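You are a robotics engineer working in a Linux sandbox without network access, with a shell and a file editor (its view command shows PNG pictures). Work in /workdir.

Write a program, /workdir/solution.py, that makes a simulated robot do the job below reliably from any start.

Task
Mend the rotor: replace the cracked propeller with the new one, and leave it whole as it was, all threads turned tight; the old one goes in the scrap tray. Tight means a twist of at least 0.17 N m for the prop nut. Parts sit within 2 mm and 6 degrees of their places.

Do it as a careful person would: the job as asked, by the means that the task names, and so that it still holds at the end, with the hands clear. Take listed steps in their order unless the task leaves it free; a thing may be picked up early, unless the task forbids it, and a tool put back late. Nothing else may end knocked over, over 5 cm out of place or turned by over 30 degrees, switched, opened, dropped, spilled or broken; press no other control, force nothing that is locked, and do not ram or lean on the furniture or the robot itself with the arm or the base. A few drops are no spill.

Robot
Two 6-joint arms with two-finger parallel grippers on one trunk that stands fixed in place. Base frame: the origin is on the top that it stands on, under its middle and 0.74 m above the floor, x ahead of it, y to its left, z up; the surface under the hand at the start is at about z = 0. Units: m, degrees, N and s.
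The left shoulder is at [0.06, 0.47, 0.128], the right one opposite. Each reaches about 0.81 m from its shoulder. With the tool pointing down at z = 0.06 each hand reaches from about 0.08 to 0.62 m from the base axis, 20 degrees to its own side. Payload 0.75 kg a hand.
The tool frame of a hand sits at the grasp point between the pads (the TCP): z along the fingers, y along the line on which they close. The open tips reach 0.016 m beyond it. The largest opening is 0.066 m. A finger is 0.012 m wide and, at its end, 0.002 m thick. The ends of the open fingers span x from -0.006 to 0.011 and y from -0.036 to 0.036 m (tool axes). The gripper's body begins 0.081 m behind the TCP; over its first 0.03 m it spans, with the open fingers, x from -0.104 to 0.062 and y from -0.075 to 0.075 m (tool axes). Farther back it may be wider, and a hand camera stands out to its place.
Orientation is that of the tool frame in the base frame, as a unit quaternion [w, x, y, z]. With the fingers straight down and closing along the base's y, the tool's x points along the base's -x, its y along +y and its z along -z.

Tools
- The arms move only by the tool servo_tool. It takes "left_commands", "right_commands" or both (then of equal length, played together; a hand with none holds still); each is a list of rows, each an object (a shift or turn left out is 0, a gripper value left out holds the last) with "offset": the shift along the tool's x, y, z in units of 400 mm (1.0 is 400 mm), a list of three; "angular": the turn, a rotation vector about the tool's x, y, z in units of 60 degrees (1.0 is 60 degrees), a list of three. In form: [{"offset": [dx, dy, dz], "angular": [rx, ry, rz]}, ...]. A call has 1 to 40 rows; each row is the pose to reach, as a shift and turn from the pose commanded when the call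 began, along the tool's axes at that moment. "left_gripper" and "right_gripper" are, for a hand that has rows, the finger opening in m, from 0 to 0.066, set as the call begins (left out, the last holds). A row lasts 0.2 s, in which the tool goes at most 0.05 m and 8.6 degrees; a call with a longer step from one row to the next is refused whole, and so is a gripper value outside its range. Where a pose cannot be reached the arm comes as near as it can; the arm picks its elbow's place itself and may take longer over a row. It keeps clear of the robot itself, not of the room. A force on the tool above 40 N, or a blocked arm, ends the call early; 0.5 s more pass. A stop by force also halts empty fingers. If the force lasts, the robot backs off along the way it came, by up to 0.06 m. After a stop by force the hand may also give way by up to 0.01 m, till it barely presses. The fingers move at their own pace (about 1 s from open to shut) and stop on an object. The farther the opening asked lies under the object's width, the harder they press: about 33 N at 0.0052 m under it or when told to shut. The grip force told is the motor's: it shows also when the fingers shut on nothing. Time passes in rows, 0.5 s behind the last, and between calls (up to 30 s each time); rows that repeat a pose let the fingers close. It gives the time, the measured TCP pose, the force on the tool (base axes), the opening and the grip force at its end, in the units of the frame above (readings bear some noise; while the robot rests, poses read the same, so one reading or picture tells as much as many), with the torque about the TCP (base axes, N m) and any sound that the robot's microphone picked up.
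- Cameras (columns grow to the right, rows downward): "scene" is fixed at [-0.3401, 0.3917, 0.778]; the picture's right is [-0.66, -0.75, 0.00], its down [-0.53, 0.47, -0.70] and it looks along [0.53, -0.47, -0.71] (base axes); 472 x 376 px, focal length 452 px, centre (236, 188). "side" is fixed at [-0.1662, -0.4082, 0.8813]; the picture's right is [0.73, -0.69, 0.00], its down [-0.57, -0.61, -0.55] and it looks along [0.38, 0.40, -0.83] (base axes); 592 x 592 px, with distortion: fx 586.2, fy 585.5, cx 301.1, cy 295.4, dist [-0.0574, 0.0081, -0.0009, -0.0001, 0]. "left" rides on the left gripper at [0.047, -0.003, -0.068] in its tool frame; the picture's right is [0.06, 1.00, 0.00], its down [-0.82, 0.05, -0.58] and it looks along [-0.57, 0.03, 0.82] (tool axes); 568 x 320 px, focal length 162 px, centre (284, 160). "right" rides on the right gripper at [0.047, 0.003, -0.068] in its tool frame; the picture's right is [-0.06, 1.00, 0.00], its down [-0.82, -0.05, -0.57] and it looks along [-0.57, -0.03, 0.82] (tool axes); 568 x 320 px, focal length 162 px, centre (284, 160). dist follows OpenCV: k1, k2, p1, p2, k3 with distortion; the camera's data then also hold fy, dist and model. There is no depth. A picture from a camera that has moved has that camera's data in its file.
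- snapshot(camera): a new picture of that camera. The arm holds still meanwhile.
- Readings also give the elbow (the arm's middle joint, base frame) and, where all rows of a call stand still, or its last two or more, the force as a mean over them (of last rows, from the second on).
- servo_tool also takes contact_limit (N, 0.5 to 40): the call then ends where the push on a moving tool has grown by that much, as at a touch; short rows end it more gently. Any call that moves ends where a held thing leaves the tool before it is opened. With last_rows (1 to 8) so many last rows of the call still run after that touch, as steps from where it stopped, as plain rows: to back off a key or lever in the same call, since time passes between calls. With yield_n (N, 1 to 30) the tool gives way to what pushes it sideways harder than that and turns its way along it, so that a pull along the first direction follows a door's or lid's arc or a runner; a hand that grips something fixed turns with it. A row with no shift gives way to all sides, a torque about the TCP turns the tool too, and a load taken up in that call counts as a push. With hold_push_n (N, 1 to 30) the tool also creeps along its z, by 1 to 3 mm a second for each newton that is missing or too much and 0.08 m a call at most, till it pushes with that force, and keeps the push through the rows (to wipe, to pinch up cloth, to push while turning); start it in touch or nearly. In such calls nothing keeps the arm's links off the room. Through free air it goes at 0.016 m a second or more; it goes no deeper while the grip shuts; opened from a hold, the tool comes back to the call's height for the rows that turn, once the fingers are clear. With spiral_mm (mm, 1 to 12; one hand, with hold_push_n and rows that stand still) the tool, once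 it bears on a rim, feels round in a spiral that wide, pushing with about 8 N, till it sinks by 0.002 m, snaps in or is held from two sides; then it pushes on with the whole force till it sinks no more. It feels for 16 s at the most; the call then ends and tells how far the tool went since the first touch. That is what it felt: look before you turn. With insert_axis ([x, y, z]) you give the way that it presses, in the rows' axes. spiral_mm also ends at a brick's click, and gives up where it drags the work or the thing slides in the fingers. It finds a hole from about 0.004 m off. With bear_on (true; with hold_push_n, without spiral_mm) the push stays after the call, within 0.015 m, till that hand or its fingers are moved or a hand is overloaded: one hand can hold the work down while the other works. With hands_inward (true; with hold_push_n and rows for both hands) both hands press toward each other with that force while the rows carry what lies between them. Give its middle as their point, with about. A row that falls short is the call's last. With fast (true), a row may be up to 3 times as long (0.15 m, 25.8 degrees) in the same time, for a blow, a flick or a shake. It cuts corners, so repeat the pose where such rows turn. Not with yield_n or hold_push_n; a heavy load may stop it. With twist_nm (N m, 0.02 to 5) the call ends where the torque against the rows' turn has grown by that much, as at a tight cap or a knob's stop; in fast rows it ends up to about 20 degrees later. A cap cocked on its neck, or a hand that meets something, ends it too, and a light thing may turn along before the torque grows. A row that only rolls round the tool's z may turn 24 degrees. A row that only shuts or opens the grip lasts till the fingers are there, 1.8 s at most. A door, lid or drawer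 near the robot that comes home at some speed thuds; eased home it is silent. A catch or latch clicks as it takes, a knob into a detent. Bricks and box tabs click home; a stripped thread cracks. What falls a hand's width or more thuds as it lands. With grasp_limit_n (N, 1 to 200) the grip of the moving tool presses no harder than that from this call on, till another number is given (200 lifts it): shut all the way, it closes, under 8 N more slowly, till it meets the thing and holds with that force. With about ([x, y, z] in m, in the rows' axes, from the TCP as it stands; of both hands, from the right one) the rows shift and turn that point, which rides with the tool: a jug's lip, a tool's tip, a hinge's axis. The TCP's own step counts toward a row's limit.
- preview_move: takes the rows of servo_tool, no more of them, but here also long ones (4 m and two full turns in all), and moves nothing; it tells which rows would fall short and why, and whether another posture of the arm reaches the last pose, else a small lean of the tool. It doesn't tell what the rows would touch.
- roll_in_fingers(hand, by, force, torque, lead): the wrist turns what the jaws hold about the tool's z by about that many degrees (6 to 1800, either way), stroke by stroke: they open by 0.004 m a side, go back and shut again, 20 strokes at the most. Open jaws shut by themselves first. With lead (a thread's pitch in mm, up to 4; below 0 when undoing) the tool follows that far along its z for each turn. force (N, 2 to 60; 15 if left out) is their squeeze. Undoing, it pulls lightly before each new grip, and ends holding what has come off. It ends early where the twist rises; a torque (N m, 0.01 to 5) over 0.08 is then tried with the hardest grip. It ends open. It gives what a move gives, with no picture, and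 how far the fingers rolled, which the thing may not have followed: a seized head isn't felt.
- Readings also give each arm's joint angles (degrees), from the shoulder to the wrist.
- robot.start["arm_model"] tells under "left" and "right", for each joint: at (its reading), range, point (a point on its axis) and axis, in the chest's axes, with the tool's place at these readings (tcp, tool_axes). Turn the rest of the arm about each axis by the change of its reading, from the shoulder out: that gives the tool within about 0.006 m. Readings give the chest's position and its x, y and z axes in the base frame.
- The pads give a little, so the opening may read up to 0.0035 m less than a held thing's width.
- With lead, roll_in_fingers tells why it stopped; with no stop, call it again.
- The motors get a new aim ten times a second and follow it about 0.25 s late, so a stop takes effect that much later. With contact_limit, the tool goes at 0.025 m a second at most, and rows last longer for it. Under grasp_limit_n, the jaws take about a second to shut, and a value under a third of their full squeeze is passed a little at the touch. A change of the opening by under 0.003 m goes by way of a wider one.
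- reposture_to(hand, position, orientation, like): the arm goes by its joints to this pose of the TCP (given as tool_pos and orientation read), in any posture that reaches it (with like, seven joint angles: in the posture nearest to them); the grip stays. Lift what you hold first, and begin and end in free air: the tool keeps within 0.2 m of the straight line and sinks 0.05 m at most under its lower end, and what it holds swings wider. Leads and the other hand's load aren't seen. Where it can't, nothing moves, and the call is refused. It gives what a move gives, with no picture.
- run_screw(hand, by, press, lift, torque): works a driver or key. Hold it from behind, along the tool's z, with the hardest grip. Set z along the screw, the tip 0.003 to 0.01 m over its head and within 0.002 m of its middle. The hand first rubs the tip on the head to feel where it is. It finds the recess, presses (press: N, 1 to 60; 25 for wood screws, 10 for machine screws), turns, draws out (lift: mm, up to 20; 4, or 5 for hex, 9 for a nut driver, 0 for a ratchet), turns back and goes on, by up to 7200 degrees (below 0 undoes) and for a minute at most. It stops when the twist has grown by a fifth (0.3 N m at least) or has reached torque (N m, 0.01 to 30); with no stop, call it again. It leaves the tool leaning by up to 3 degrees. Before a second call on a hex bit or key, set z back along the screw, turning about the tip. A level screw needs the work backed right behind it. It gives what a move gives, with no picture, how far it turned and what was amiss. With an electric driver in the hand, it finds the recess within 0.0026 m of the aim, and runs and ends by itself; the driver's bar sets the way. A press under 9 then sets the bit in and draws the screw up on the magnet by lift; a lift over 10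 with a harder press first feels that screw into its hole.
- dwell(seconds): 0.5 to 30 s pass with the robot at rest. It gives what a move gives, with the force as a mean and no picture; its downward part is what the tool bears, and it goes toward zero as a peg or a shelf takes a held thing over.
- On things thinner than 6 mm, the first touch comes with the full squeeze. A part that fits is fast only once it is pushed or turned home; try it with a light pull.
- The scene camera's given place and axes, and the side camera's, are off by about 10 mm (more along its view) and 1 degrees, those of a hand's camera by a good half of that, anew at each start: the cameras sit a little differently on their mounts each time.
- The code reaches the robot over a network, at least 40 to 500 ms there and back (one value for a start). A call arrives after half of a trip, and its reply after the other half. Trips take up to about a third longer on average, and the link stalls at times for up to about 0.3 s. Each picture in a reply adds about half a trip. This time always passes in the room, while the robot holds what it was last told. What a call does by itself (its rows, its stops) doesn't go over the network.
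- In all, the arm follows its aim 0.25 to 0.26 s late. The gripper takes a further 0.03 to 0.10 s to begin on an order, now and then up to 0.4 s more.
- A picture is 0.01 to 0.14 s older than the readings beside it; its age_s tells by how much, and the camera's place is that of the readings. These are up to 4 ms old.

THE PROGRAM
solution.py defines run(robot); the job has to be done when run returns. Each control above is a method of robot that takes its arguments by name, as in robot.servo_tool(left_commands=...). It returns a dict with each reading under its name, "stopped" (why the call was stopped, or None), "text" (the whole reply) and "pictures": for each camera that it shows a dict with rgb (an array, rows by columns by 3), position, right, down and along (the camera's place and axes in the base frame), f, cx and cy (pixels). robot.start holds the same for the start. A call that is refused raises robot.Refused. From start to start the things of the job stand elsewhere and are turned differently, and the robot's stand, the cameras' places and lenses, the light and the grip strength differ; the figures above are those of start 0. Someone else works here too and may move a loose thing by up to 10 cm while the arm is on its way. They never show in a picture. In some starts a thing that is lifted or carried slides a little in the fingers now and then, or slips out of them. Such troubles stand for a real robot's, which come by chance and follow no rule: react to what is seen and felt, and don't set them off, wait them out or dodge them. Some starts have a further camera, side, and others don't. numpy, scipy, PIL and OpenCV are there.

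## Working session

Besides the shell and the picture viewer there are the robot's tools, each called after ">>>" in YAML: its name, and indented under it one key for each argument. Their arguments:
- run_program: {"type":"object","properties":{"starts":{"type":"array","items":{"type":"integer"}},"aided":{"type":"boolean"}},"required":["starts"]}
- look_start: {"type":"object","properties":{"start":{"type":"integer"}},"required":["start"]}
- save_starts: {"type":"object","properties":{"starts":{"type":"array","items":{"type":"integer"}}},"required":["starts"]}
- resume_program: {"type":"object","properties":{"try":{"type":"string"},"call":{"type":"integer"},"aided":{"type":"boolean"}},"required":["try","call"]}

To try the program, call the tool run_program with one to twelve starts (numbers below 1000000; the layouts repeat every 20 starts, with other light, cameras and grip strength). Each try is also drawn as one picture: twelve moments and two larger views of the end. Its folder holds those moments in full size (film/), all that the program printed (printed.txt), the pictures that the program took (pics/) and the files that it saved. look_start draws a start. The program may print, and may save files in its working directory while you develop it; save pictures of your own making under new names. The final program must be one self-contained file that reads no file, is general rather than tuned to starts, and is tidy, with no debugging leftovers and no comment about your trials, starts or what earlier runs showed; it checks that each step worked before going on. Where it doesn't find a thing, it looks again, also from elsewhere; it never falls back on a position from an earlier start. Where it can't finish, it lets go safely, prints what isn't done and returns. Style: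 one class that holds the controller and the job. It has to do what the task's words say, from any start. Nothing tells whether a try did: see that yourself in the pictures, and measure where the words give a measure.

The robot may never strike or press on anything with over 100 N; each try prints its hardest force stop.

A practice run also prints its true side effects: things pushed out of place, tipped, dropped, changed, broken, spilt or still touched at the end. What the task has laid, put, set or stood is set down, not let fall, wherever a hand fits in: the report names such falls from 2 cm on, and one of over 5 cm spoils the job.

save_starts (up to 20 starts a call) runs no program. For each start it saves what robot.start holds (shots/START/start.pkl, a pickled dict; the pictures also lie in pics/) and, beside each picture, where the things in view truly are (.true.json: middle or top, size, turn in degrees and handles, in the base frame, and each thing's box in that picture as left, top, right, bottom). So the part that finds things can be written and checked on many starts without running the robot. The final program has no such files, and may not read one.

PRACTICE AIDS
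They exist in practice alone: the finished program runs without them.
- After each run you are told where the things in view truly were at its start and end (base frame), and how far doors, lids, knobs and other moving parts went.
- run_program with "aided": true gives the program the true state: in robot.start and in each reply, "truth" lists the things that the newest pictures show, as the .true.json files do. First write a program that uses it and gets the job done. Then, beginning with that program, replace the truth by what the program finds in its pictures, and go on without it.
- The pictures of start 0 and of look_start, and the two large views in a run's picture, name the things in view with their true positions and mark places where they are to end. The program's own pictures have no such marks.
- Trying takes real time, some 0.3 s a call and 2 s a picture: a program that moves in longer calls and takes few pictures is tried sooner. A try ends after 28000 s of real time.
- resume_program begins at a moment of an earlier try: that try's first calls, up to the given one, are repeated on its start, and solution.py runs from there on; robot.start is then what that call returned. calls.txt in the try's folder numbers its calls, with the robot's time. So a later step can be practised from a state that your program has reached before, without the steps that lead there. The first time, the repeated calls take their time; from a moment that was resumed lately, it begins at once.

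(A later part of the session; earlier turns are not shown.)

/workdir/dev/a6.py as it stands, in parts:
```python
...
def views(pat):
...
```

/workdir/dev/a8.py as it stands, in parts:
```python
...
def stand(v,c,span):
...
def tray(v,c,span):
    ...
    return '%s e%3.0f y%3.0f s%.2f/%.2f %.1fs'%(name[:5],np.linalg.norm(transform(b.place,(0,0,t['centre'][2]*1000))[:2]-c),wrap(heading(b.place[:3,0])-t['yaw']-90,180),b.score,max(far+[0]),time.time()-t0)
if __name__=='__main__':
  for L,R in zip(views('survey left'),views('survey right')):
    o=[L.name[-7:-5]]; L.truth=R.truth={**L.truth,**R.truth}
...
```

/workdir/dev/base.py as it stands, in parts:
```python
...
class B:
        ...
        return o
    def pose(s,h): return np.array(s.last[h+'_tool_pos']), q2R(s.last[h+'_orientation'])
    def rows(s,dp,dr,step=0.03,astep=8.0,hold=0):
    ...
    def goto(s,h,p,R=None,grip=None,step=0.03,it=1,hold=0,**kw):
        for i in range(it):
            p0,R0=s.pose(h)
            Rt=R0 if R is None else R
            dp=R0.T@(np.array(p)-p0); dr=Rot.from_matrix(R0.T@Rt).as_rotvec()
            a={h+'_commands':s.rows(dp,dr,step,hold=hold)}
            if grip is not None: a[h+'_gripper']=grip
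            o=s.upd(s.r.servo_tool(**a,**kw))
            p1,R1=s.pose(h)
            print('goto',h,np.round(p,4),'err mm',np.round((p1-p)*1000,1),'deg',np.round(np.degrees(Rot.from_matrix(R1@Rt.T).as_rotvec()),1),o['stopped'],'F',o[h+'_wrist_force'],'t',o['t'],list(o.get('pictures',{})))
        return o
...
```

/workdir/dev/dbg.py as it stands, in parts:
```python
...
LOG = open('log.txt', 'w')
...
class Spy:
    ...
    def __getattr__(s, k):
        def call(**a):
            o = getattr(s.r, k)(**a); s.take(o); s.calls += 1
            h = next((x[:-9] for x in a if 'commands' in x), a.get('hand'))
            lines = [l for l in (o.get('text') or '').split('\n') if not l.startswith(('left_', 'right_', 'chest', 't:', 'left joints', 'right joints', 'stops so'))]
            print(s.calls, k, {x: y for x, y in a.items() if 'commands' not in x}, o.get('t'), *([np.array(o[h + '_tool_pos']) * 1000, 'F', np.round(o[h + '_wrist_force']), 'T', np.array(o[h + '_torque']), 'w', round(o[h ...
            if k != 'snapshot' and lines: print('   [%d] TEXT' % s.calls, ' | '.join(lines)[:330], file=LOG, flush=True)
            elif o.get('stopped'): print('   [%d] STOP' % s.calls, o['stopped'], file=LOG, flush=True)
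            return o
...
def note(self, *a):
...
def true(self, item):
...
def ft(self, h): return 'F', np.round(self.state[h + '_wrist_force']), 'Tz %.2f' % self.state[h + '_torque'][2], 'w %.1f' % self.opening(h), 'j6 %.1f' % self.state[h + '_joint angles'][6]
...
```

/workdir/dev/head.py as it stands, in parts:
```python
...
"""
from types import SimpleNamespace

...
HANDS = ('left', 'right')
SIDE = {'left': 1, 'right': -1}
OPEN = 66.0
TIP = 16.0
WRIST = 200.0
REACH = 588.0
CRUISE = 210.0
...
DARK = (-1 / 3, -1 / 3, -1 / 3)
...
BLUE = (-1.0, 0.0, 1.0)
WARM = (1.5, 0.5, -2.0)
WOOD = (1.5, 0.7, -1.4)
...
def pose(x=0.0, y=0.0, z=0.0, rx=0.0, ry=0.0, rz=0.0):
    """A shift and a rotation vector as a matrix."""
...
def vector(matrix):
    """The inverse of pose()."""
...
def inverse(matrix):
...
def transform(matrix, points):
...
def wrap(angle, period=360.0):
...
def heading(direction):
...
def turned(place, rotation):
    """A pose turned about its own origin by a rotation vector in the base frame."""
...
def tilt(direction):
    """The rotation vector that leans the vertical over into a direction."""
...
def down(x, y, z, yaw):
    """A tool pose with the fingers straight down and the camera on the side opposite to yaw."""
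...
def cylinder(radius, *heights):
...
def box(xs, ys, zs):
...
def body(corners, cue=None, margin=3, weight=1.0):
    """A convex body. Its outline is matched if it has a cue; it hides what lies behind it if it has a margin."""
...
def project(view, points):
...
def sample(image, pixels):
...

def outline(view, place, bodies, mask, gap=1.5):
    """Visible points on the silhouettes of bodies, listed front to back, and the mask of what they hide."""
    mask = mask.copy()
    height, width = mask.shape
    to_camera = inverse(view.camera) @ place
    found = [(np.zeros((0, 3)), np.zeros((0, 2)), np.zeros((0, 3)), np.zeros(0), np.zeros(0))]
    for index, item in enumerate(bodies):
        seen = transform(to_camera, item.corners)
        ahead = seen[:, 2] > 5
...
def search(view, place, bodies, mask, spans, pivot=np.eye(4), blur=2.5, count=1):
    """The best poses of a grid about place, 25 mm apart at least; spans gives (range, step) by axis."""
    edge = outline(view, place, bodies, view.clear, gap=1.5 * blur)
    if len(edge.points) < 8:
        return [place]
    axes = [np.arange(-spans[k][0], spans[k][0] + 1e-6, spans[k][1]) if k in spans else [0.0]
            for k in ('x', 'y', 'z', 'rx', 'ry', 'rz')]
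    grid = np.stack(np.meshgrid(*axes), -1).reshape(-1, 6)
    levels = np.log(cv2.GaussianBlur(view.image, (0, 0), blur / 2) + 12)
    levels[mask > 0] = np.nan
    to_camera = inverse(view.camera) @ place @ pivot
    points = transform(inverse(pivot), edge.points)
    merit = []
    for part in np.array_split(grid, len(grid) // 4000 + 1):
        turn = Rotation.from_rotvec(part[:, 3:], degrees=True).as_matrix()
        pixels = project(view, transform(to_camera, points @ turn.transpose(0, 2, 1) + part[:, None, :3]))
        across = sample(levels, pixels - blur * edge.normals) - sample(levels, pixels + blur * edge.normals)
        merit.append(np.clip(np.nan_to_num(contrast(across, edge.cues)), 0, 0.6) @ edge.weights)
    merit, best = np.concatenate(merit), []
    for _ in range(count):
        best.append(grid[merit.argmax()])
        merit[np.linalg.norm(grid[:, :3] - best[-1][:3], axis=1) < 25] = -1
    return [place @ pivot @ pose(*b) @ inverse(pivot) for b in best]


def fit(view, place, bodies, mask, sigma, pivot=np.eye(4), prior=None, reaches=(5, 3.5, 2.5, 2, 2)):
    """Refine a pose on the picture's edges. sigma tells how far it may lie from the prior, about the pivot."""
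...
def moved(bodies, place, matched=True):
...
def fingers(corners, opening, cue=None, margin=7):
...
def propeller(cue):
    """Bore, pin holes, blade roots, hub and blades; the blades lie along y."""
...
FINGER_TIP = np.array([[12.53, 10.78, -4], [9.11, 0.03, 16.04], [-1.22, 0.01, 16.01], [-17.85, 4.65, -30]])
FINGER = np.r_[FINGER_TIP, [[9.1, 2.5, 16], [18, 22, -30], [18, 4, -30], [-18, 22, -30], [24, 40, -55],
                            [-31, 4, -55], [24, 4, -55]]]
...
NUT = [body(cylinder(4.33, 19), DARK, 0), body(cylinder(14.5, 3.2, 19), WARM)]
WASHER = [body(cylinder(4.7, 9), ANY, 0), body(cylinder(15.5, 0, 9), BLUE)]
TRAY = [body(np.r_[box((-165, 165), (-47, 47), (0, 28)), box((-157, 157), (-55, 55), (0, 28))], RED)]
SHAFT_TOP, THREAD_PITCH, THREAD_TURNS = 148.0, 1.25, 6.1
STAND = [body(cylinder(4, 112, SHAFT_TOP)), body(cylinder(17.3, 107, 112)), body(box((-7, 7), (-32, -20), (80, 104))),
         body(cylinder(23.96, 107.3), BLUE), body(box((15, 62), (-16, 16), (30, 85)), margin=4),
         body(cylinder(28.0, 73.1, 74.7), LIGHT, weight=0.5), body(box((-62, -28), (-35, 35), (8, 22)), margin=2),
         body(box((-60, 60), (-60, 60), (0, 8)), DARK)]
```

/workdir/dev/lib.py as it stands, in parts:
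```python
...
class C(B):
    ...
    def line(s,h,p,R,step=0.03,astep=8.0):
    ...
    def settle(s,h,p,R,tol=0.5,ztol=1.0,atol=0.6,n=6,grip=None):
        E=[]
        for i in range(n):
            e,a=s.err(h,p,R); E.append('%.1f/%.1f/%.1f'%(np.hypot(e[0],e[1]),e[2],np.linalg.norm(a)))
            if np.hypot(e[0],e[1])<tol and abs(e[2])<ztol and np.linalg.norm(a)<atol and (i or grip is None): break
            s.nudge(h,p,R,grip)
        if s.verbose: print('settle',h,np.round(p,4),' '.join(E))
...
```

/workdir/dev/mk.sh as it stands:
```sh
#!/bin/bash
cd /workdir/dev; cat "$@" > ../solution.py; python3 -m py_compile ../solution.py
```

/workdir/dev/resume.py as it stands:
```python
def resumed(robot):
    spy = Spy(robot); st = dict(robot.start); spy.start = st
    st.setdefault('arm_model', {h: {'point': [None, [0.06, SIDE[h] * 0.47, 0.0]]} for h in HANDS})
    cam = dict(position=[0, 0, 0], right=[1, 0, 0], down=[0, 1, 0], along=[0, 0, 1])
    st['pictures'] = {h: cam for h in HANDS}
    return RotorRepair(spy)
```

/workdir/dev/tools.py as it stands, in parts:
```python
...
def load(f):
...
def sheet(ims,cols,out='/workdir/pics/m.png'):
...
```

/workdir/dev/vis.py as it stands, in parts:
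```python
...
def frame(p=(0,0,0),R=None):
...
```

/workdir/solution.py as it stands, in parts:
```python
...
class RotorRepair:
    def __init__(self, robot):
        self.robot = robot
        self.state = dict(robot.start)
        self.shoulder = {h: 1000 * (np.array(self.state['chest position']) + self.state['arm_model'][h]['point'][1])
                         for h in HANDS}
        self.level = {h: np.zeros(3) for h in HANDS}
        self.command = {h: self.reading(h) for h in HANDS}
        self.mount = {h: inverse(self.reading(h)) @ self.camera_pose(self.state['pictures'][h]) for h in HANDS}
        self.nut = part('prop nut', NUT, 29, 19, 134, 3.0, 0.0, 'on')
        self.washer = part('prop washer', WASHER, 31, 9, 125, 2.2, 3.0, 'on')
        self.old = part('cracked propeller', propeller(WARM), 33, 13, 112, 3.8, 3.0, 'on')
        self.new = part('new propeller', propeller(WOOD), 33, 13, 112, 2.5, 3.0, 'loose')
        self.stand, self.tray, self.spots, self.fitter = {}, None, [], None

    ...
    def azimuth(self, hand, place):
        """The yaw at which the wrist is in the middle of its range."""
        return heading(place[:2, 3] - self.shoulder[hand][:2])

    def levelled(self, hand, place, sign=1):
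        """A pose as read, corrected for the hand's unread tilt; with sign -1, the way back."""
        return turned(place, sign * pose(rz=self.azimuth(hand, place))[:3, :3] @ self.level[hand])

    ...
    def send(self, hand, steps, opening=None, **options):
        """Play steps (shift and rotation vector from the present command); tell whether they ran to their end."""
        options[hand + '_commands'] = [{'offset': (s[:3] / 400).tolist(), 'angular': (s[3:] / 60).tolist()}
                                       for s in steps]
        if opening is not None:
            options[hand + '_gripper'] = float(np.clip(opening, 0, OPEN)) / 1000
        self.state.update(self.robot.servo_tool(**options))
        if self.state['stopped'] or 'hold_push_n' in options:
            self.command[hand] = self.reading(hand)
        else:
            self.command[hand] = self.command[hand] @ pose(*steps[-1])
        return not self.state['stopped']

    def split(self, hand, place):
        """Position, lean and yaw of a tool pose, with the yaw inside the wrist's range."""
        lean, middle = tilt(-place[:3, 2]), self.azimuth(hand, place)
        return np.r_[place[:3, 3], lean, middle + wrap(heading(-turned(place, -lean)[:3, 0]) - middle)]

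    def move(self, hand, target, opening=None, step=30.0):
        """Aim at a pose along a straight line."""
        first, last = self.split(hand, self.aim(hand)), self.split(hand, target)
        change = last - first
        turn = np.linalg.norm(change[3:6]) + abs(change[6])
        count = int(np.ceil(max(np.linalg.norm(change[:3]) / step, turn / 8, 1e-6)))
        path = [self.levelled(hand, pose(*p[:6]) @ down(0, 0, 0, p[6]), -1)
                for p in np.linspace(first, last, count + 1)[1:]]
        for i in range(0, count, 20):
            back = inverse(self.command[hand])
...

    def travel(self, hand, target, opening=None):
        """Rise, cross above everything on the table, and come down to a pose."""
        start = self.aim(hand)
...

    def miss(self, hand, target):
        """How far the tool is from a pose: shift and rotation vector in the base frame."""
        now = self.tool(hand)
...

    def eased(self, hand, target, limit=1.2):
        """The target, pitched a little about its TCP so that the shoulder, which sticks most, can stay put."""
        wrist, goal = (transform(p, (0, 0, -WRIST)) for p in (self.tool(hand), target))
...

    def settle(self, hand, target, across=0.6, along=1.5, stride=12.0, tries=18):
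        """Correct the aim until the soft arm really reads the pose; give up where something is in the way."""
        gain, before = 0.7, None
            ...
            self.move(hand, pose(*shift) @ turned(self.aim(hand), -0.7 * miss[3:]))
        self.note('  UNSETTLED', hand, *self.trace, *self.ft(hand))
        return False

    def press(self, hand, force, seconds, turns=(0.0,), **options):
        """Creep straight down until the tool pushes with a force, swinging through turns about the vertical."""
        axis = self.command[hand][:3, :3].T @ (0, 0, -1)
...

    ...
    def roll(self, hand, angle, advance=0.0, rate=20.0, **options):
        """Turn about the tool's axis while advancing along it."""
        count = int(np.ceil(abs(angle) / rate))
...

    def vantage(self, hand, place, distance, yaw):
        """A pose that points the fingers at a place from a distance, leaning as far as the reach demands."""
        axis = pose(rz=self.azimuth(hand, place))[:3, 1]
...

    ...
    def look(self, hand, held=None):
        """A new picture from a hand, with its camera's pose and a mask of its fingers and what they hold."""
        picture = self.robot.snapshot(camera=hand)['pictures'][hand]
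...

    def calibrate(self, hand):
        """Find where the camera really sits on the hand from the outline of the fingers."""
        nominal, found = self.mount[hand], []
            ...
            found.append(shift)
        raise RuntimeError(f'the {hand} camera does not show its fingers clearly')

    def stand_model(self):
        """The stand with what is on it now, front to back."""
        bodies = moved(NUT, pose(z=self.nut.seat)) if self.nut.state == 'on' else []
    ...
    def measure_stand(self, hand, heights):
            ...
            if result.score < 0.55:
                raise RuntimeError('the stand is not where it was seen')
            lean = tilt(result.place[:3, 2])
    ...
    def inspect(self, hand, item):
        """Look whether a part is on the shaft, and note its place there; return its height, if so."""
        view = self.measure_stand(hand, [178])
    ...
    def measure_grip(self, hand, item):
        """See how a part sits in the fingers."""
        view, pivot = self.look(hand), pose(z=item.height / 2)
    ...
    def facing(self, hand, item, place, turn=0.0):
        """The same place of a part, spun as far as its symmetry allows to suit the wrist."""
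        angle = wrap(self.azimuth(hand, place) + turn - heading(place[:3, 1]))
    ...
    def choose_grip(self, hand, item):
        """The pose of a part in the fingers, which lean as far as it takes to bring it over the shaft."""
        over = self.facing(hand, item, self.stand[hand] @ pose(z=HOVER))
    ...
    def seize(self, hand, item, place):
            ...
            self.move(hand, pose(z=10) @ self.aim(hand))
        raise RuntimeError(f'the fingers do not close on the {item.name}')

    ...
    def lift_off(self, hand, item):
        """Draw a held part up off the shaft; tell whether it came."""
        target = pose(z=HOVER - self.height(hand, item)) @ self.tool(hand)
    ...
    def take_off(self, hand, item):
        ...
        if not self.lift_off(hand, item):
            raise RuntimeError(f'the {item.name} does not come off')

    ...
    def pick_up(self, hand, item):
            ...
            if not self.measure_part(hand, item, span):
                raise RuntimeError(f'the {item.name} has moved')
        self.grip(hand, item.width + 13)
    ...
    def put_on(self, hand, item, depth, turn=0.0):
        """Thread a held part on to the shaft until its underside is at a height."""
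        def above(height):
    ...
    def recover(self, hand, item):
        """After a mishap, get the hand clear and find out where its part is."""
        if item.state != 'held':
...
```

>>> resume_program:
  try: "017_start2"
  call: 174
  aided: true

```text
start 2: the program ran to its end; ended at 333 s after 36 calls; force stops 0; side effects: rotor new is still touched; picture: runs/018_start2/film.png
truly, at the start (base frame, m): new propeller middle [0.12, -0.27, 0.007], turned 61.0 degrees; prop washer middle [0.3, -0.04, 0.13], turned -90.0 degrees; prop nut middle [0.3, -0.04, 0.144], turned -90.0 degrees; cracked propeller middle [0.3, -0.04, 0.119], turned -90.0 degrees; scrap tray top [0.355, 0.21, 0.004], turned -90.0 degrees; peg board middle [0.192, -0.231, 0.008], turned -66.0 degrees; leaflet middle [0.567, -0.2, 0.133], turned -77.0 degrees; scrap tray middle [0.355, 0.21, 0.014], turned -90.0 degrees
truly, at the end (base frame, m): new propeller middle [0.302, -0.041, 0.2], turned 90.0 degrees; prop washer middle [0.385, -0.431, 0.005], turned -143.0 degrees; prop nut middle [0.311, -0.43, 0.01], turned 93.0 degrees; cracked propeller middle [0.357, 0.207, 0.011], turned -1.0 degrees; scrap tray top [0.355, 0.21, 0.004], turned -90.0 degrees; peg board middle [0.192, -0.231, 0.008], turned -66.0 degrees; scrap tray middle [0.355, 0.21, 0.014], turned -90.0 degrees; leaflet middle [0.567, -0.2, 0.133], turned -77.0 degrees
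```

```bash
cd /workdir; cut -c1-200 runs/018_start2/log.txt
```

```text
[2 301s] [ 128.1 -268.8   89.7] F [-1.  1. -7.] Tz -0.05 w 31.4 j6 12.7 v001 true(130,-276,74 y61 t20)
[4 303s] [ 139.  -267.9  114.2] F [-0.  2. -7.] Tz -0.04 w 31.5 j6 9.3 v002 true(142,-274,99 y61 t30)
[6 305s] [ 151.5 -266.8  140.1] F [ 1.  2. -5.] Tz -0.08 w 31.6 j6 6.1 v003 true(154,-274,125 y60 t34)
[8 306s] [ 163.8 -266.7  167.2] F [ 0.  1. -5.] Tz 0.01 w 31.6 j6 2.6 v004 true(166,-274,152 y60 t34)
[10 308s] [ 175.7 -268.2  196.9] F [-3. -2. -4.] Tz -0.04 w 31.6 j6 -0.2 v005 true(177,-276,182 y60 t34)
[12 310s] [ 187.7 -269.6  225.1] F [-3. -4. -4.] Tz -0.03 w 31.5 j6 -3.3 v006 true(189,-277,210 y60 t34)
[14 312s] [ 188.3 -269.7  225.9] F [-4. -4. -4.] Tz -0.02 w 31.5 j6 -8.4 v007 true(189,-277,210 y65 t34)
[16 313s] [ 188.3 -269.7  226.2] F [-2. -4. -6.] Tz -0.06 w 31.5 j6 -13.2 v008 true(190,-277,210 y70 t34)
[18 315s] [ 188.7 -269.3  226.6] F [-2. -3. -2.] Tz -0.05 w 31.5 j6 -18.1 v009 true(190,-277,210 y75 t34)
[20 317s] [ 188.9 -269.2  226.8] F [-2. -3. -3.] Tz 0.01 w 31.5 j6 -23.0 v010 true(191,-277,211 y80 t34)
[22 319s] [ 189.1 -269.1  227.1] F [-2. -3. -2.] Tz -0.07 w 31.5 j6 -28.0 v011 true(191,-277,211 y85 t34)
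[24 320s] [ 189.  -268.9  227.1] F [ 0. -1. -1.] Tz 0.00 w 31.5 j6 -32.9 v012 true(191,-276,211 y90 t34)
[26 322s] [ 205.7 -233.8  223.7] F [-2. -5. -3.] Tz 0.05 w 31.5 j6 -32.2 v013 true(208,-240,208 y90 t33)
[28 324s] [ 223.3 -194.6  221.9] F [-3. -6. -3.] Tz 0.04 w 31.5 j6 -31.2 v014 true(226,-201,206 y90 t33)
[30 326s] [ 244.  -153.1  220.8] F [-3. -7. -4.] Tz 0.03 w 31.5 j6 -30.5 v015 true(247,-160,205 y90 t34)
[32 328s] [ 262.  -113.7  220. ] F [-4. -8. -4.] Tz -0.02 w 31.5 j6 -29.9 v016 true(265,-120,204 y90 t34)
[34 330s] [280.  -74.5 217.5] F [-4. -9. -4.] Tz 0.02 w 31.5 j6 -29.4 v017 true(283,-81,202 y90 t34)
[36 332s] [298.9 -34.  215.6] F [ -6. -11.  -6.] Tz 0.05 w 31.5 j6 -28.9 v018 true(302,-41,200 y90 t33)
```

```bash
cd /workdir/dev; cat > b3.py <<'EOF'
from a8 import *
import os
if not os.path.exists('ov.pkl'):
    out=[]
    for L,R,S in zip(views('survey left'),views('survey right'),views('stand left')):
        o=[]
        for v in (L,R,S):
            r=stand(v,pose(220,0),200)[0]; o.append((v.name,r.place,r.score))
        out.append(o)
    pickle.dump(out,open('ov.pkl','wb'))
xs,ys=np.mgrid[260:-261:-4,320:-321:-4]; G=np.stack([xs,ys,0*xs],-1).astype(float)
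def clutter(v,place):
    px=project(v,transform(inverse(v.camera)@place,G))
    lv=np.log(cv2.GaussianBlur(v.image,(0,0),0.8)+12); lv[v.mask>0]=np.nan; lv[[0,-1]]=lv[:,[0,-1]]=np.nan
    c=sample(lv,px); c-=np.nanmedian(c[np.hypot(xs,ys)<200],0)
    return np.nan_to_num(np.linalg.norm(c-0.75*c.mean(2,keepdims=True),axis=2),nan=9)
if __name__=='__main__':
  ims=[]
  for k,o in enumerate(pickle.load(open('ov.pkl','rb'))):
    C=np.min([clutter(load(n),p) for n,p,s in o if s>0.55],0)
    im=cv2.applyColorMap(np.clip(C/0.2*255,0,255).astype(np.uint8),cv2.COLORMAP_JET)[...,::-1]
    im=cv2.resize(im,None,fx=2,fy=2); cv2.putText(im,str(k),(3,15),0,0.6,(255,255,255),2); ims.append(im)
  sheet(ims,5)
EOF
time python3 b3.py
```

```text
real	0m16.360s
user	0m15.367s
sys	0m0.454s
```

View /workdir/pics/m.png

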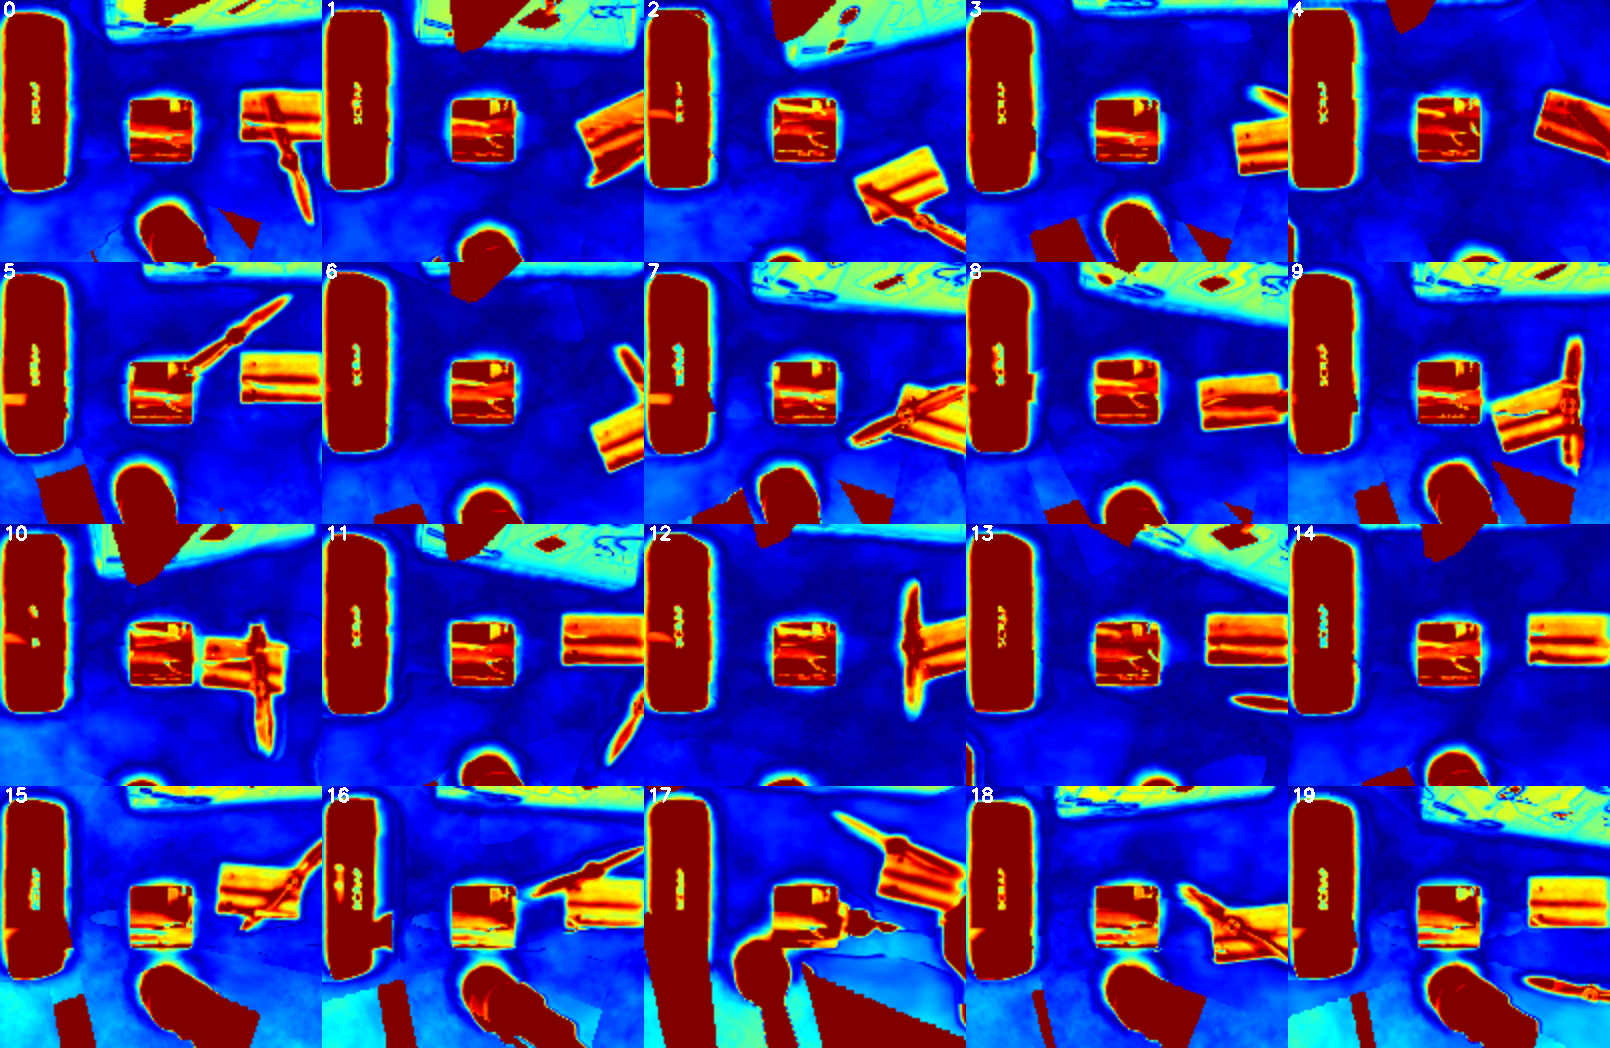

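```bash
cd /workdir/dev; cp job.py job_v1.py; python3 - <<'EOF'
s=open('head.py').read()
s=s.replace('''def outline(view''','''def log_colours(view, mask, blur):
    """The picture's log colours; not a number where it is masked or ends."""
    levels = np.log(cv2.GaussianBlur(view.image, (0, 0), blur) + 12)
    levels[mask > 0] = levels[[0, -1]] = levels[:, [0, -1]] = np.nan
    return levels


def outline(view''')
s=s.replace('''    levels = np.log(cv2.GaussianBlur(view.image, (0, 0), blur / 2) + 12)
    levels[mask > 0] = np.nan
''','''    levels = log_colours(view, mask, blur / 2)
''')
open('head.py','w').write(s)
EOF
cat > job.py <<'EOF'
HOVER = SHAFT_TOP + 18
STROKE = 320.0
THREAD_TOP = 134 + THREAD_PITCH * THREAD_TURNS
SURE = 0.55

# Cross sections of the half open hand: z, least x, greatest x and half width, in the tool frame.
HAND = np.array([[-200, -104, 62, 75], [-81, -104, 62, 75], [-68, -35, 55, 70], [-55, -31, 24, 65],
                 [-30, -18, 18, 47], [-4, -8, 13, 36], [16, -2, 10, 28]], float)

# Where the left hand goes to look over the table (x, y, yaw); the right hand mirrors it.
LOOKOUTS = ((230, 330, -90), (180, 200, -40), (280, 130, -140), (250, 400, -10), (260, 300, -175), (230, 330, 70))


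def part(name, bodies, width, height, seat, offset, state):
    """A loose part. seat is the height of its underside on the stand, offset its place across the fingertips."""
    return SimpleNamespace(name=name, bodies=bodies, width=width, height=height, seat=seat, offset=offset,
                           bladed=len(bodies) > 2, state=state, place=None, grip=None, spot=None)


class RotorRepair:
    def __init__(self, robot):
        self.robot = robot
        self.state = dict(robot.start)
        self.shoulder = {h: 1000 * (np.array(self.state['chest position']) + self.state['arm_model'][h]['point'][1])
                         for h in HANDS}
        self.level = {h: np.zeros(3) for h in HANDS}
        self.command = {h: self.reading(h) for h in HANDS}
        self.mount = {h: inverse(self.reading(h)) @ self.camera_pose(self.state['pictures'][h]) for h in HANDS}
        self.nut = part('prop nut', NUT, 29, 19, 134, 0.0, 'on')
        self.washer = part('prop washer', WASHER, 31, 9, 125, 3.0, 'on')
        self.old = part('cracked propeller', propeller(WARM), 33, 13, 112, 3.0, 'on')
        self.new = part('new propeller', propeller(WOOD), 33, 13, 112, 3.0, 'loose')
        self.stand = {}
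        self.tray = self.obstacles = self.fitter = self.busy = None

    # ------------------------------------------------------------------ readings

    def reading(self, hand):
        w, x, y, z = self.state[hand + '_orientation']
        return pose(*1000 * np.array(self.state[hand + '_tool_pos']),
                    *Rotation.from_quat([x, y, z, w]).as_rotvec(degrees=True))

    def azimuth(self, hand, place):
        """The yaw at which the wrist is in the middle of its range."""
        return heading(place[:2, 3] - self.shoulder[hand][:2])

    def levelled(self, hand, place, sign=1):
        """A pose as read, corrected for the hand's unread tilt; with sign -1, the way back."""
        return turned(place, sign * pose(rz=self.azimuth(hand, place))[:3, :3] @ self.level[hand])

    def tool(self, hand):
        return self.levelled(hand, self.reading(hand))

    def aim(self, hand):
        return self.levelled(hand, self.command[hand])

    def opening(self, hand):
        return 1000 * self.state[hand + '_opening']

    def reaches(self, hand, place):
        wrist = transform(self.levelled(hand, place, -1), (0, 0, -WRIST))
        return np.linalg.norm(wrist - self.shoulder[hand]) < REACH

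    def nearer(self, place):
        return min(HANDS, key=lambda h: np.linalg.norm(place[:2, 3] - self.shoulder[h][:2]))

    # ------------------------------------------------------------------ motion

    def send(self, hand, steps, opening=None, **options):
        """Play steps (shift and rotation vector from the present command); tell whether they ran to their end."""
        options[hand + '_commands'] = [{'offset': (s[:3] / 400).tolist(), 'angular': (s[3:] / 60).tolist()}
                                       for s in steps]
        if opening is not None:
            options[hand + '_gripper'] = float(np.clip(opening, 0, OPEN)) / 1000
        self.state.update(self.robot.servo_tool(**options))
        if self.state['stopped'] or 'hold_push_n' in options:
            self.command[hand] = self.reading(hand)
        else:
            self.command[hand] = self.command[hand] @ pose(*steps[-1])
        return not self.state['stopped']

    def split(self, hand, place):
        """Position, lean and yaw of a tool pose, with the yaw inside the wrist's range."""
        lean, middle = tilt(-place[:3, 2]), self.azimuth(hand, place)
        return np.r_[place[:3, 3], lean, middle + wrap(heading(-turned(place, -lean)[:3, 0]) - middle)]

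    def move(self, hand, target, opening=None, step=30.0):
        """Aim at a pose along a straight line."""
        first, last = self.split(hand, self.aim(hand)), self.split(hand, target)
        change = last - first
        turn = np.linalg.norm(change[3:6]) + abs(change[6])
        count = int(np.ceil(max(np.linalg.norm(change[:3]) / step, turn / 8, 1e-6)))
        path = [self.levelled(hand, pose(*p[:6]) @ down(0, 0, 0, p[6]), -1)
                for p in np.linspace(first, last, count + 1)[1:]]
        for i in range(0, count, 20):
            back = inverse(self.command[hand])
            if not self.send(hand, [vector(back @ p) for p in path[i:i + 20]], opening):
                raise RuntimeError(self.state['stopped'])

    def travel(self, hand, target, opening=None, step=30.0):
        """Rise, cross above everything on the table, and come down to a pose."""
        start = self.aim(hand)
        change = self.split(hand, target) - self.split(hand, start)
        if np.linalg.norm(change[:2]) > 60 or np.linalg.norm(change[3:]) > 25:
            for end in (start, target):
                if end[2, 3] < CRUISE - 15:
                    self.move(hand, pose(z=CRUISE - end[2, 3]) @ end, opening, step)
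        self.move(hand, target, opening, step)

    def miss(self, hand, target):
        """How far the tool is from a pose: shift and rotation vector in the base frame."""
        now = self.tool(hand)
        return np.r_[now[:3, 3] - target[:3, 3], vector(now @ inverse(target))[3:]]

    def eased(self, hand, target, limit=1.2):
        """The target, pitched a little about its TCP so that the shoulder, which sticks most, can stay put."""
        wrist, goal = (transform(p, (0, 0, -WRIST)) for p in (self.tool(hand), target))
        forearm = wrist - 1000 * np.array(self.state[hand + '_elbow'])
        axis = pose(rz=self.azimuth(hand, target))[:3, 1]
        lever = forearm @ np.cross(axis, goal - target[:3, 3])
        pitch = np.degrees(forearm @ (wrist - goal) * lever / (lever ** 2 + 1e8))
        return turned(target, axis * np.clip(pitch, -limit, limit))

    def settle(self, hand, target, across, along, stride=12.0):
        """Correct the aim until the soft arm really reads the pose; give up where something is in the way."""
        gain, before = 0.7, np.inf
        self.trace = []  # DEV
        for _ in range(18):
            miss = self.miss(hand, self.eased(hand, target))
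            self.trace.append('%.1f/%.1f/%.1f' % (np.hypot(*miss[:2]), miss[2], np.linalg.norm(miss[3:])))  # DEV
            if np.hypot(*miss[:2]) < across and abs(miss[2]) < along and np.linalg.norm(miss[3:]) < 0.7 + across / 2:
                self.note('  settle', hand, *self.trace)
                return True
            if np.linalg.norm(self.state[hand + '_wrist_force']) > 24 or abs(self.miss(hand, self.aim(hand))[2]) > 45:
                break
            stuck = abs(miss[2]) > along and abs(miss[2] - before) < 0.5
            gain, before = min(1.5 * gain, 2.0) if stuck else 0.7, miss[2]
            shift = np.clip(-miss[:3] * (0.7, 0.7, gain), -stride, stride)
            self.move(hand, pose(*shift) @ turned(self.aim(hand), -0.7 * miss[3:]))
        self.note('  UNSETTLED', hand, *self.trace, *self.ft(hand))
        return False

    def press(self, hand, force, seconds, turns=(0.0,), **options):
        """Creep straight down until the tool pushes with a force, swinging through turns about the vertical."""
        axis = self.command[hand][:3, :3].T @ (0, 0, -1)
        angles = np.interp(np.linspace(0, 1, int(5 * seconds)), np.linspace(0, 1, len(turns)), turns)
        steps = [np.r_[0, 0, 0, angle * axis] for angle in angles]
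        self.send(hand, steps, hold_push_n=force, insert_axis=axis.tolist(), **options)

    def grip(self, hand, opening, **options):
        self.send(hand, [np.zeros(6)], opening, **options)

    def roll(self, hand, angle, advance=0.0, rate=20.0, **options):
        """Turn about the tool's axis while advancing along it."""
        count = int(np.ceil(abs(angle) / rate + 1e-6))
        return self.send(hand, np.linspace(0, 1, count + 1)[1:, None] * (0, 0, advance, 0, 0, angle), **options)

    def vantage(self, hand, place, distance, turn=0.0):
        """A pose that points the fingers at a place from a distance, leaning as far as the reach demands."""
        yaw = self.azimuth(hand, place)
        poses = [pose(*place[:3, 3], rz=yaw) @ pose(ry=-lean) @ down(0, 0, distance, turn) for lean in range(0, 46, 3)]
        return next((p for p in poses if self.reaches(hand, p)), poses[-1])

    def clear(self, hand, tool):
        """Whether the hand has room at a pose."""
        x, y, z = transform(inverse(tool) @ self.stand[hand], self.obstacles).T
        low, high, half = (np.interp(z, HAND[:, 0], HAND[:, k]) for k in (1, 2, 3))
        corners = np.concatenate([box(s[1:3], (-s[3], s[3]), s[:1]) for s in HAND[:-2]])
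        return (np.max([low - x, x - high, abs(y) - half, z - TIP], 0).min() > 8
                and transform(inverse(self.stand[hand]) @ tool, corners)[:, 2].min() > 4)

    def use(self, hand):
        """Give one hand, or none, the middle of the table; the other draws back."""
        if self.busy not in (None, hand):
            self.travel(self.busy, down(250, SIDE[self.busy] * 400, 290, -SIDE[self.busy] * 45), OPEN)
            self.note('rest', self.busy, self.miss(self.busy, self.aim(self.busy)))
        self.busy = hand

    # ------------------------------------------------------------------ seeing

    @staticmethod
    def camera_pose(picture):
        axes = np.c_[picture['right'], picture['down'], picture['along']]
        return pose(*1000 * np.array(picture['position']), *Rotation.from_matrix(axes).as_rotvec(degrees=True))

    def look(self, hand, held=None):
        """A new picture from a hand, with its camera's pose and a mask of its fingers and what they hold."""
        picture = self.robot.snapshot(camera=hand)['pictures'][hand]
        view = SimpleNamespace(image=picture['rgb'].astype(np.float32), focal=picture['f'], hand=hand,
                               centre=np.array([picture['cx'], picture['cy']]) - 0.5, tool=self.tool(hand))
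        view.camera = view.tool @ self.mount[hand]
        view.clear = np.zeros(view.image.shape[:2], np.uint8)
        hiding = fingers(FINGER, self.opening(hand)) + (moved(held.bodies, held.grip, False) if held else [])
        view.mask = outline(view, view.tool, hiding, view.clear).mask
        return view

    def calibrate(self, hand):
        """Find where the camera really sits on the hand from the outline of the fingers."""
        nominal, found = self.mount[hand], []
        for opening in (OPEN, 40.0, 54.0, 28.0):
            self.grip(hand, opening)
            view = self.look(hand)
            shape = fingers(FINGER_TIP, opening, DARK, 0)
            start = search(view, view.tool, shape, view.clear, dict(x=(14, 1), y=(14, 1), z=(27, 1.5)), nominal, 2)[0]
            result = fit(view, start, shape, view.clear, (4, 4, 8, 0.4, 0.4, 0.4), nominal, view.tool)
            shift = vector(inverse(result.place @ nominal) @ view.camera)
            self.note('cal', hand, shift, result.score)
            if result.score < 0.45:
                continue
            for other in found:
                if np.linalg.norm(shift[:3] - other[:3]) < 1.5:
                    self.mount[hand] = nominal @ pose(*(shift + other) / 2)
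                    return
            found.append(shift)
        raise RuntimeError(f'the {hand} camera does not show its fingers clearly')

    def overlook(self, hands):
        """Pictures from one lookout after another, each with the place on the table that it shows best."""
        for x, y, yaw in LOOKOUTS:
            for hand in hands:
                self.use(hand)
                place = pose(x, SIDE[hand] * y, rz=SIDE[hand] * yaw)
                self.travel(hand, place @ down(0, 0, 300, 0), OPEN)
                yield self.look(hand), pose(*transform(place, (150, 0, 0)))

    def discover(self, name, hands, spot):
        """Look over the table until spot(view, near, span) is sure of a thing."""
        for view, near in self.overlook(hands):
            result = spot(view, near, 290)
            self.note('discover', name, view.name, vector(result.place), result.score)
            if result.score > SURE:
                return pose(*result.place[:2, 3], rz=heading(result.place[:3, 0]))
        raise RuntimeError(f'the {name} is nowhere to be seen')

    def stand_model(self):
        """The stand with what is on it now, front to back."""
        bodies = moved(NUT, pose(z=self.nut.seat)) if self.nut.state == 'on' else []
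        top = max([p.seat + p.height for p in (self.washer, self.old, self.new) if p.state == 'on'] + [self.new.seat])
        bodies.append(body(cylinder(4, top, SHAFT_TOP)))
        if self.washer.state == 'on':
            bodies += moved(WASHER[1:], pose(z=self.washer.seat), self.nut.state != 'on')
        for item in (self.old, self.new):
            if item.state == 'on':
                bodies += moved(item.bodies[3:], pose(z=item.seat))
        return bodies + STAND[1:]

    def spot_stand(self, view, near, span):
        bodies, pivot, results = self.stand_model(), pose(z=140), []
        round_parts = (moved(NUT[1:], pose(z=self.nut.seat)) if self.nut.state == 'on' else []) + STAND[1:4]
        for place in search(view, near, round_parts, view.mask, dict(x=(span, 3), y=(span, 3)), blur=2, count=4):
            for yaw in (0, 90):
                start = search(view, place @ pose(rz=yaw), bodies, view.mask, dict(rx=(6, 2), ry=(6, 2), rz=(12, 4)),
                               pivot, 3)[0]
                results.append(fit(view, start, bodies, view.mask, (20, 20, 10, 4, 4, 10), pivot))
        return max(results, key=lambda r: r.score)

    @staticmethod
    def spot_tray(view, near, span):
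        spans = dict(x=(span, 8), y=(span, 8), rz=(12, 6))
        starts = [search(view, near @ pose(rz=yaw), TRAY, view.mask, spans, blur=5)[0] for yaw in range(0, 180, 30)]
        return max((fit(view, s, TRAY, view.mask, (30, 30, 6, 3, 3, 10), reaches=(8, 6, 4, 3, 2)) for s in starts),
                   key=lambda r: r.score)

    @staticmethod
    def spot_part(item, view, near, span):
        pivot, results = pose(z=item.height), []
        round_parts = [item.bodies[0], item.bodies[5 if item.bladed else 1]]
        for place in search(view, near, round_parts, view.mask, dict(x=(span, 2), y=(span, 2)), blur=1.5, count=6):
            for yaw in range(0, 180, 30) if item.bladed else [0]:
                spans = dict(x=(2, 2), y=(2, 2), rz=(15, 2)) if item.bladed else dict(x=(4, 1), y=(4, 1), z=(12, 4))
                start = search(view, place @ pose(rz=yaw), item.bodies, view.mask, spans, pivot, 2)[0]
                results.append(fit(view, start, item.bodies, view.mask, (10, 10, 8, 4, 4, 10), pivot, reaches=(3, 2)))
        return max(results, key=lambda r: r.score)

    def measure_stand(self, hand, height=178.0, turn=0.0):
        """Measure the stand from above and, as it stands upright, the hand's unread tilt."""
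        self.use(hand)
        pivot = pose(z=140)
        self.travel(hand, self.vantage(hand, self.stand[hand] @ pivot, height - 140, turn), OPEN)
        view, bodies = self.look(hand), self.stand_model()
        start = search(view, self.stand[hand], bodies, view.mask, dict(x=(8, 1), y=(8, 1), z=(8, 2)), pivot, 2)[0]
        result = fit(view, start, bodies, view.mask, (8, 8, 8, 2, 2, 3), pivot)
        if result.score < 0.7:
            result = max(result, self.spot_stand(view, self.stand[hand], 75), key=lambda r: r.score)
        self.note('stand', hand, view.name, vector(result.place @ pivot), result.score, result.shares)
        if result.score < SURE:
            raise RuntimeError('the stand is not where it was seen')
        lean = tilt(result.place[:3, 2])
        self.level[hand] = self.level[hand] - pose(rz=-self.azimuth(hand, view.tool))[:3, :3] @ lean
        upright = turned(view.tool, -lean) @ inverse(view.tool)
        self.stand[hand], view.camera = upright @ result.place, upright @ view.camera
        return view

    def inspect(self, hand, item):
        """Look whether a part is on the shaft, and note its place there; return its height, if so."""
        view = self.measure_stand(hand)
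        bodies, pivot = item.bodies[1:], pose(z=item.height)
        mask = outline(view, self.stand[hand], [body(cylinder(4, SHAFT_TOP - 8, SHAFT_TOP))], view.mask).mask
        span = (SHAFT_TOP - item.seat) / 2
        spans = dict(z=(span + 1, 0.5), rz=(90, 2)) if item.bladed else dict(z=(span + 1, 0.5))
        start = search(view, self.stand[hand] @ pose(z=item.seat + span), bodies, mask, spans, pivot, 1.5)[0]
        result = fit(view, start, bodies, mask, (0.2, 0.2, 3, 0.5, 0.5, 3), pivot)
        found = vector(inverse(self.stand[hand]) @ result.place)
        self.note('inspect', item.name, view.name, found, result.score, result.shares, self.true(item))
        if result.score < SURE:
            item.state = 'loose'
            return None
        item.state, item.place = 'on', self.stand[hand] @ pose(z=found[2], rz=found[5])
        return found[2]

    def measure_part(self, hand, item, span):
        """Refine the place of a loose part near the fingers."""
        view, pivot = self.look(hand), pose(z=item.height)
        spans = dict(x=(span, 1), y=(span, 1), z=(span, 2))
        start = search(view, item.place, item.bodies[:6], view.mask, spans, pivot, 1.5)[0]
        if item.bladed:
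            start = search(view, start, item.bodies, view.mask, dict(rx=(6, 2), ry=(24, 4), rz=(6, 1)), pivot, 1.5)[0]
        sigma = (10, 10, 10, 3, 8, 5) if item.bladed else (10, 10, 10, 0.5, 0.5, 1)
        result = fit(view, start, item.bodies, view.mask, sigma, pivot)
        self.note('part', item.name, view.name, vector(result.place), result.score, result.shares, self.true(item))
        if result.score < 0.5:
            raise RuntimeError(f'the {item.name} has moved')
        item.place = result.place

    def measure_grip(self, hand, item):
        """See how a part sits in the fingers."""
        view, pivot = self.look(hand), pose(z=item.height / 2)
        expected = view.tool @ item.grip
        result = fit(view, expected, item.bodies, view.mask, (1, 3, 3, 4, 2, 2), pivot)
        if result.score < 0.8:
            start = search(view, expected, item.bodies, view.mask, dict(y=(9, 1), z=(11, 1), rx=(40, 2)), pivot, 1.5)[0]
            slid = fit(view, start, item.bodies, view.mask, (1, 5, 5, 8, 2, 2), pivot)
            result = slid if slid.score > result.score + 0.05 else result
        self.note('grip', item.name, view.name, vector(inverse(expected) @ result.place), result.score, result.shares, 'depth %.1f' % (TIP - (inverse(view.tool) @ result.place @ pose(z=item.height))[2, 3]), self.true(item))
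        if not self.holds(hand, item):
            raise RuntimeError(f'the {item.name} has slipped out')
        if result.score > 0.35:
            item.grip = inverse(view.tool) @ result.place

    def map_table(self, views):
        """Note what the hands must keep clear of, and choose bare table near the stand for the nut and the washer."""
        xs, ys = np.mgrid[-240:301:6, -420:421:6]
        ground, distance = np.stack([xs, ys, 0 * xs], -1), np.hypot(xs, ys)
        colours = np.array([sample(log_colours(v, v.mask, 0.8),
                                   project(v, transform(inverse(v.camera) @ self.stand[v.hand], ground))) for v in views])
        colours -= np.nanmedian(colours[:, distance < 200], 1)[:, None, None]
        oddness = np.linalg.norm(colours - 0.75 * colours.mean(3, keepdims=True), axis=3)
        clutter = np.nan_to_num(oddness, nan=1).min(0)
        leaflet = ground[(np.fmin.reduce(colours @ BLUE) > 0.08) & (np.fmin.reduce(colours @ DARK) < 0.15) & (xs > 110)]

        hand, to_stand = self.fitter, inverse(self.stand[self.fitter])
        rim = np.r_[box(range(-164, 165, 8), (-54, 54), (14, 28)), box((-164, 164), range(-48, 49, 8), (14, 28))]
        self.obstacles = np.concatenate(
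            [cylinder(28, *range(10, 115, 13)), cylinder(15, 125, 140, 153), box((45, 62), (-16, 0, 16), (30, 55, 85)),
             box((-14, 0, 14), range(-140, 141, 10), (112, 125)), transform(to_stand @ self.tray, rim),
             transform(to_stand, np.r_[cylinder(50, 10, 30, 50), cylinder(30, *range(70, 400, 25))])]
            + [leaflet[::2] + (0.6 * z, 0, z) for z in range(20, 261, 30)])

        clutter = cv2.dilate(clutter, cv2.getStructuringElement(cv2.MORPH_ELLIPSE, (15, 15)))
        cost = distance + 4000 * np.maximum(clutter - 0.05, 0)
        waiting = [self.washer, self.nut]
        for index in np.argsort(cost, axis=None):
            spot = pose(*ground.reshape(-1, 3)[index])
            if self.washer.spot is not None and np.linalg.norm(spot[:2, 3] - self.washer.spot[:2, 3]) < 58:
                continue
            tool = self.stand[hand] @ spot @ down(0, 0, TIP, -90 * SIDE[hand])
            if self.reaches(hand, pose(z=HOVER) @ tool) and all(self.clear(hand, pose(x=d) @ tool) for d in (-8, 8)):
                waiting.pop(0).spot = spot
                self.note('spot', spot[:2, 3], clutter.flat[index], len(leaflet))
                if not waiting:
                    return
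        raise RuntimeError('there is no bare table to put the nut and the washer on')

    def find(self, hand, item):
        """Find a loose part from close by: where it was last, else anywhere. Return the hand that stands over it."""
        def close_look(finder, place):
            self.use(finder)
            self.travel(finder, self.vantage(finder, place, 200), OPEN)
            view = self.look(finder)
            result = self.spot_part(item, view, pose(*place[:2, 3]), 140)
            self.note('spot', item.name, view.name, vector(result.place), result.score, self.true(item))
            if result.score > SURE:
                item.place = result.place if item.bladed else pose(*result.place[:3, 3])
            return result.score > SURE

        if close_look(hand, item.place):
            return hand
        for view, near in self.overlook(sorted(HANDS, key=lambda h: h != hand)):
            result = self.spot_part(item, view, near, 290)
            self.note('sweep', item.name, view.name, vector(result.place), result.score, self.true(item))
            place = pose(*result.place[:2, 3])
            finder = hand if self.reaches(hand, place @ down(0, 0, 100, 0)) else self.nearer(place)
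            if result.score > 0.45 and self.clear(finder, self.vantage(finder, place, 200)) and close_look(finder, place):
                return finder
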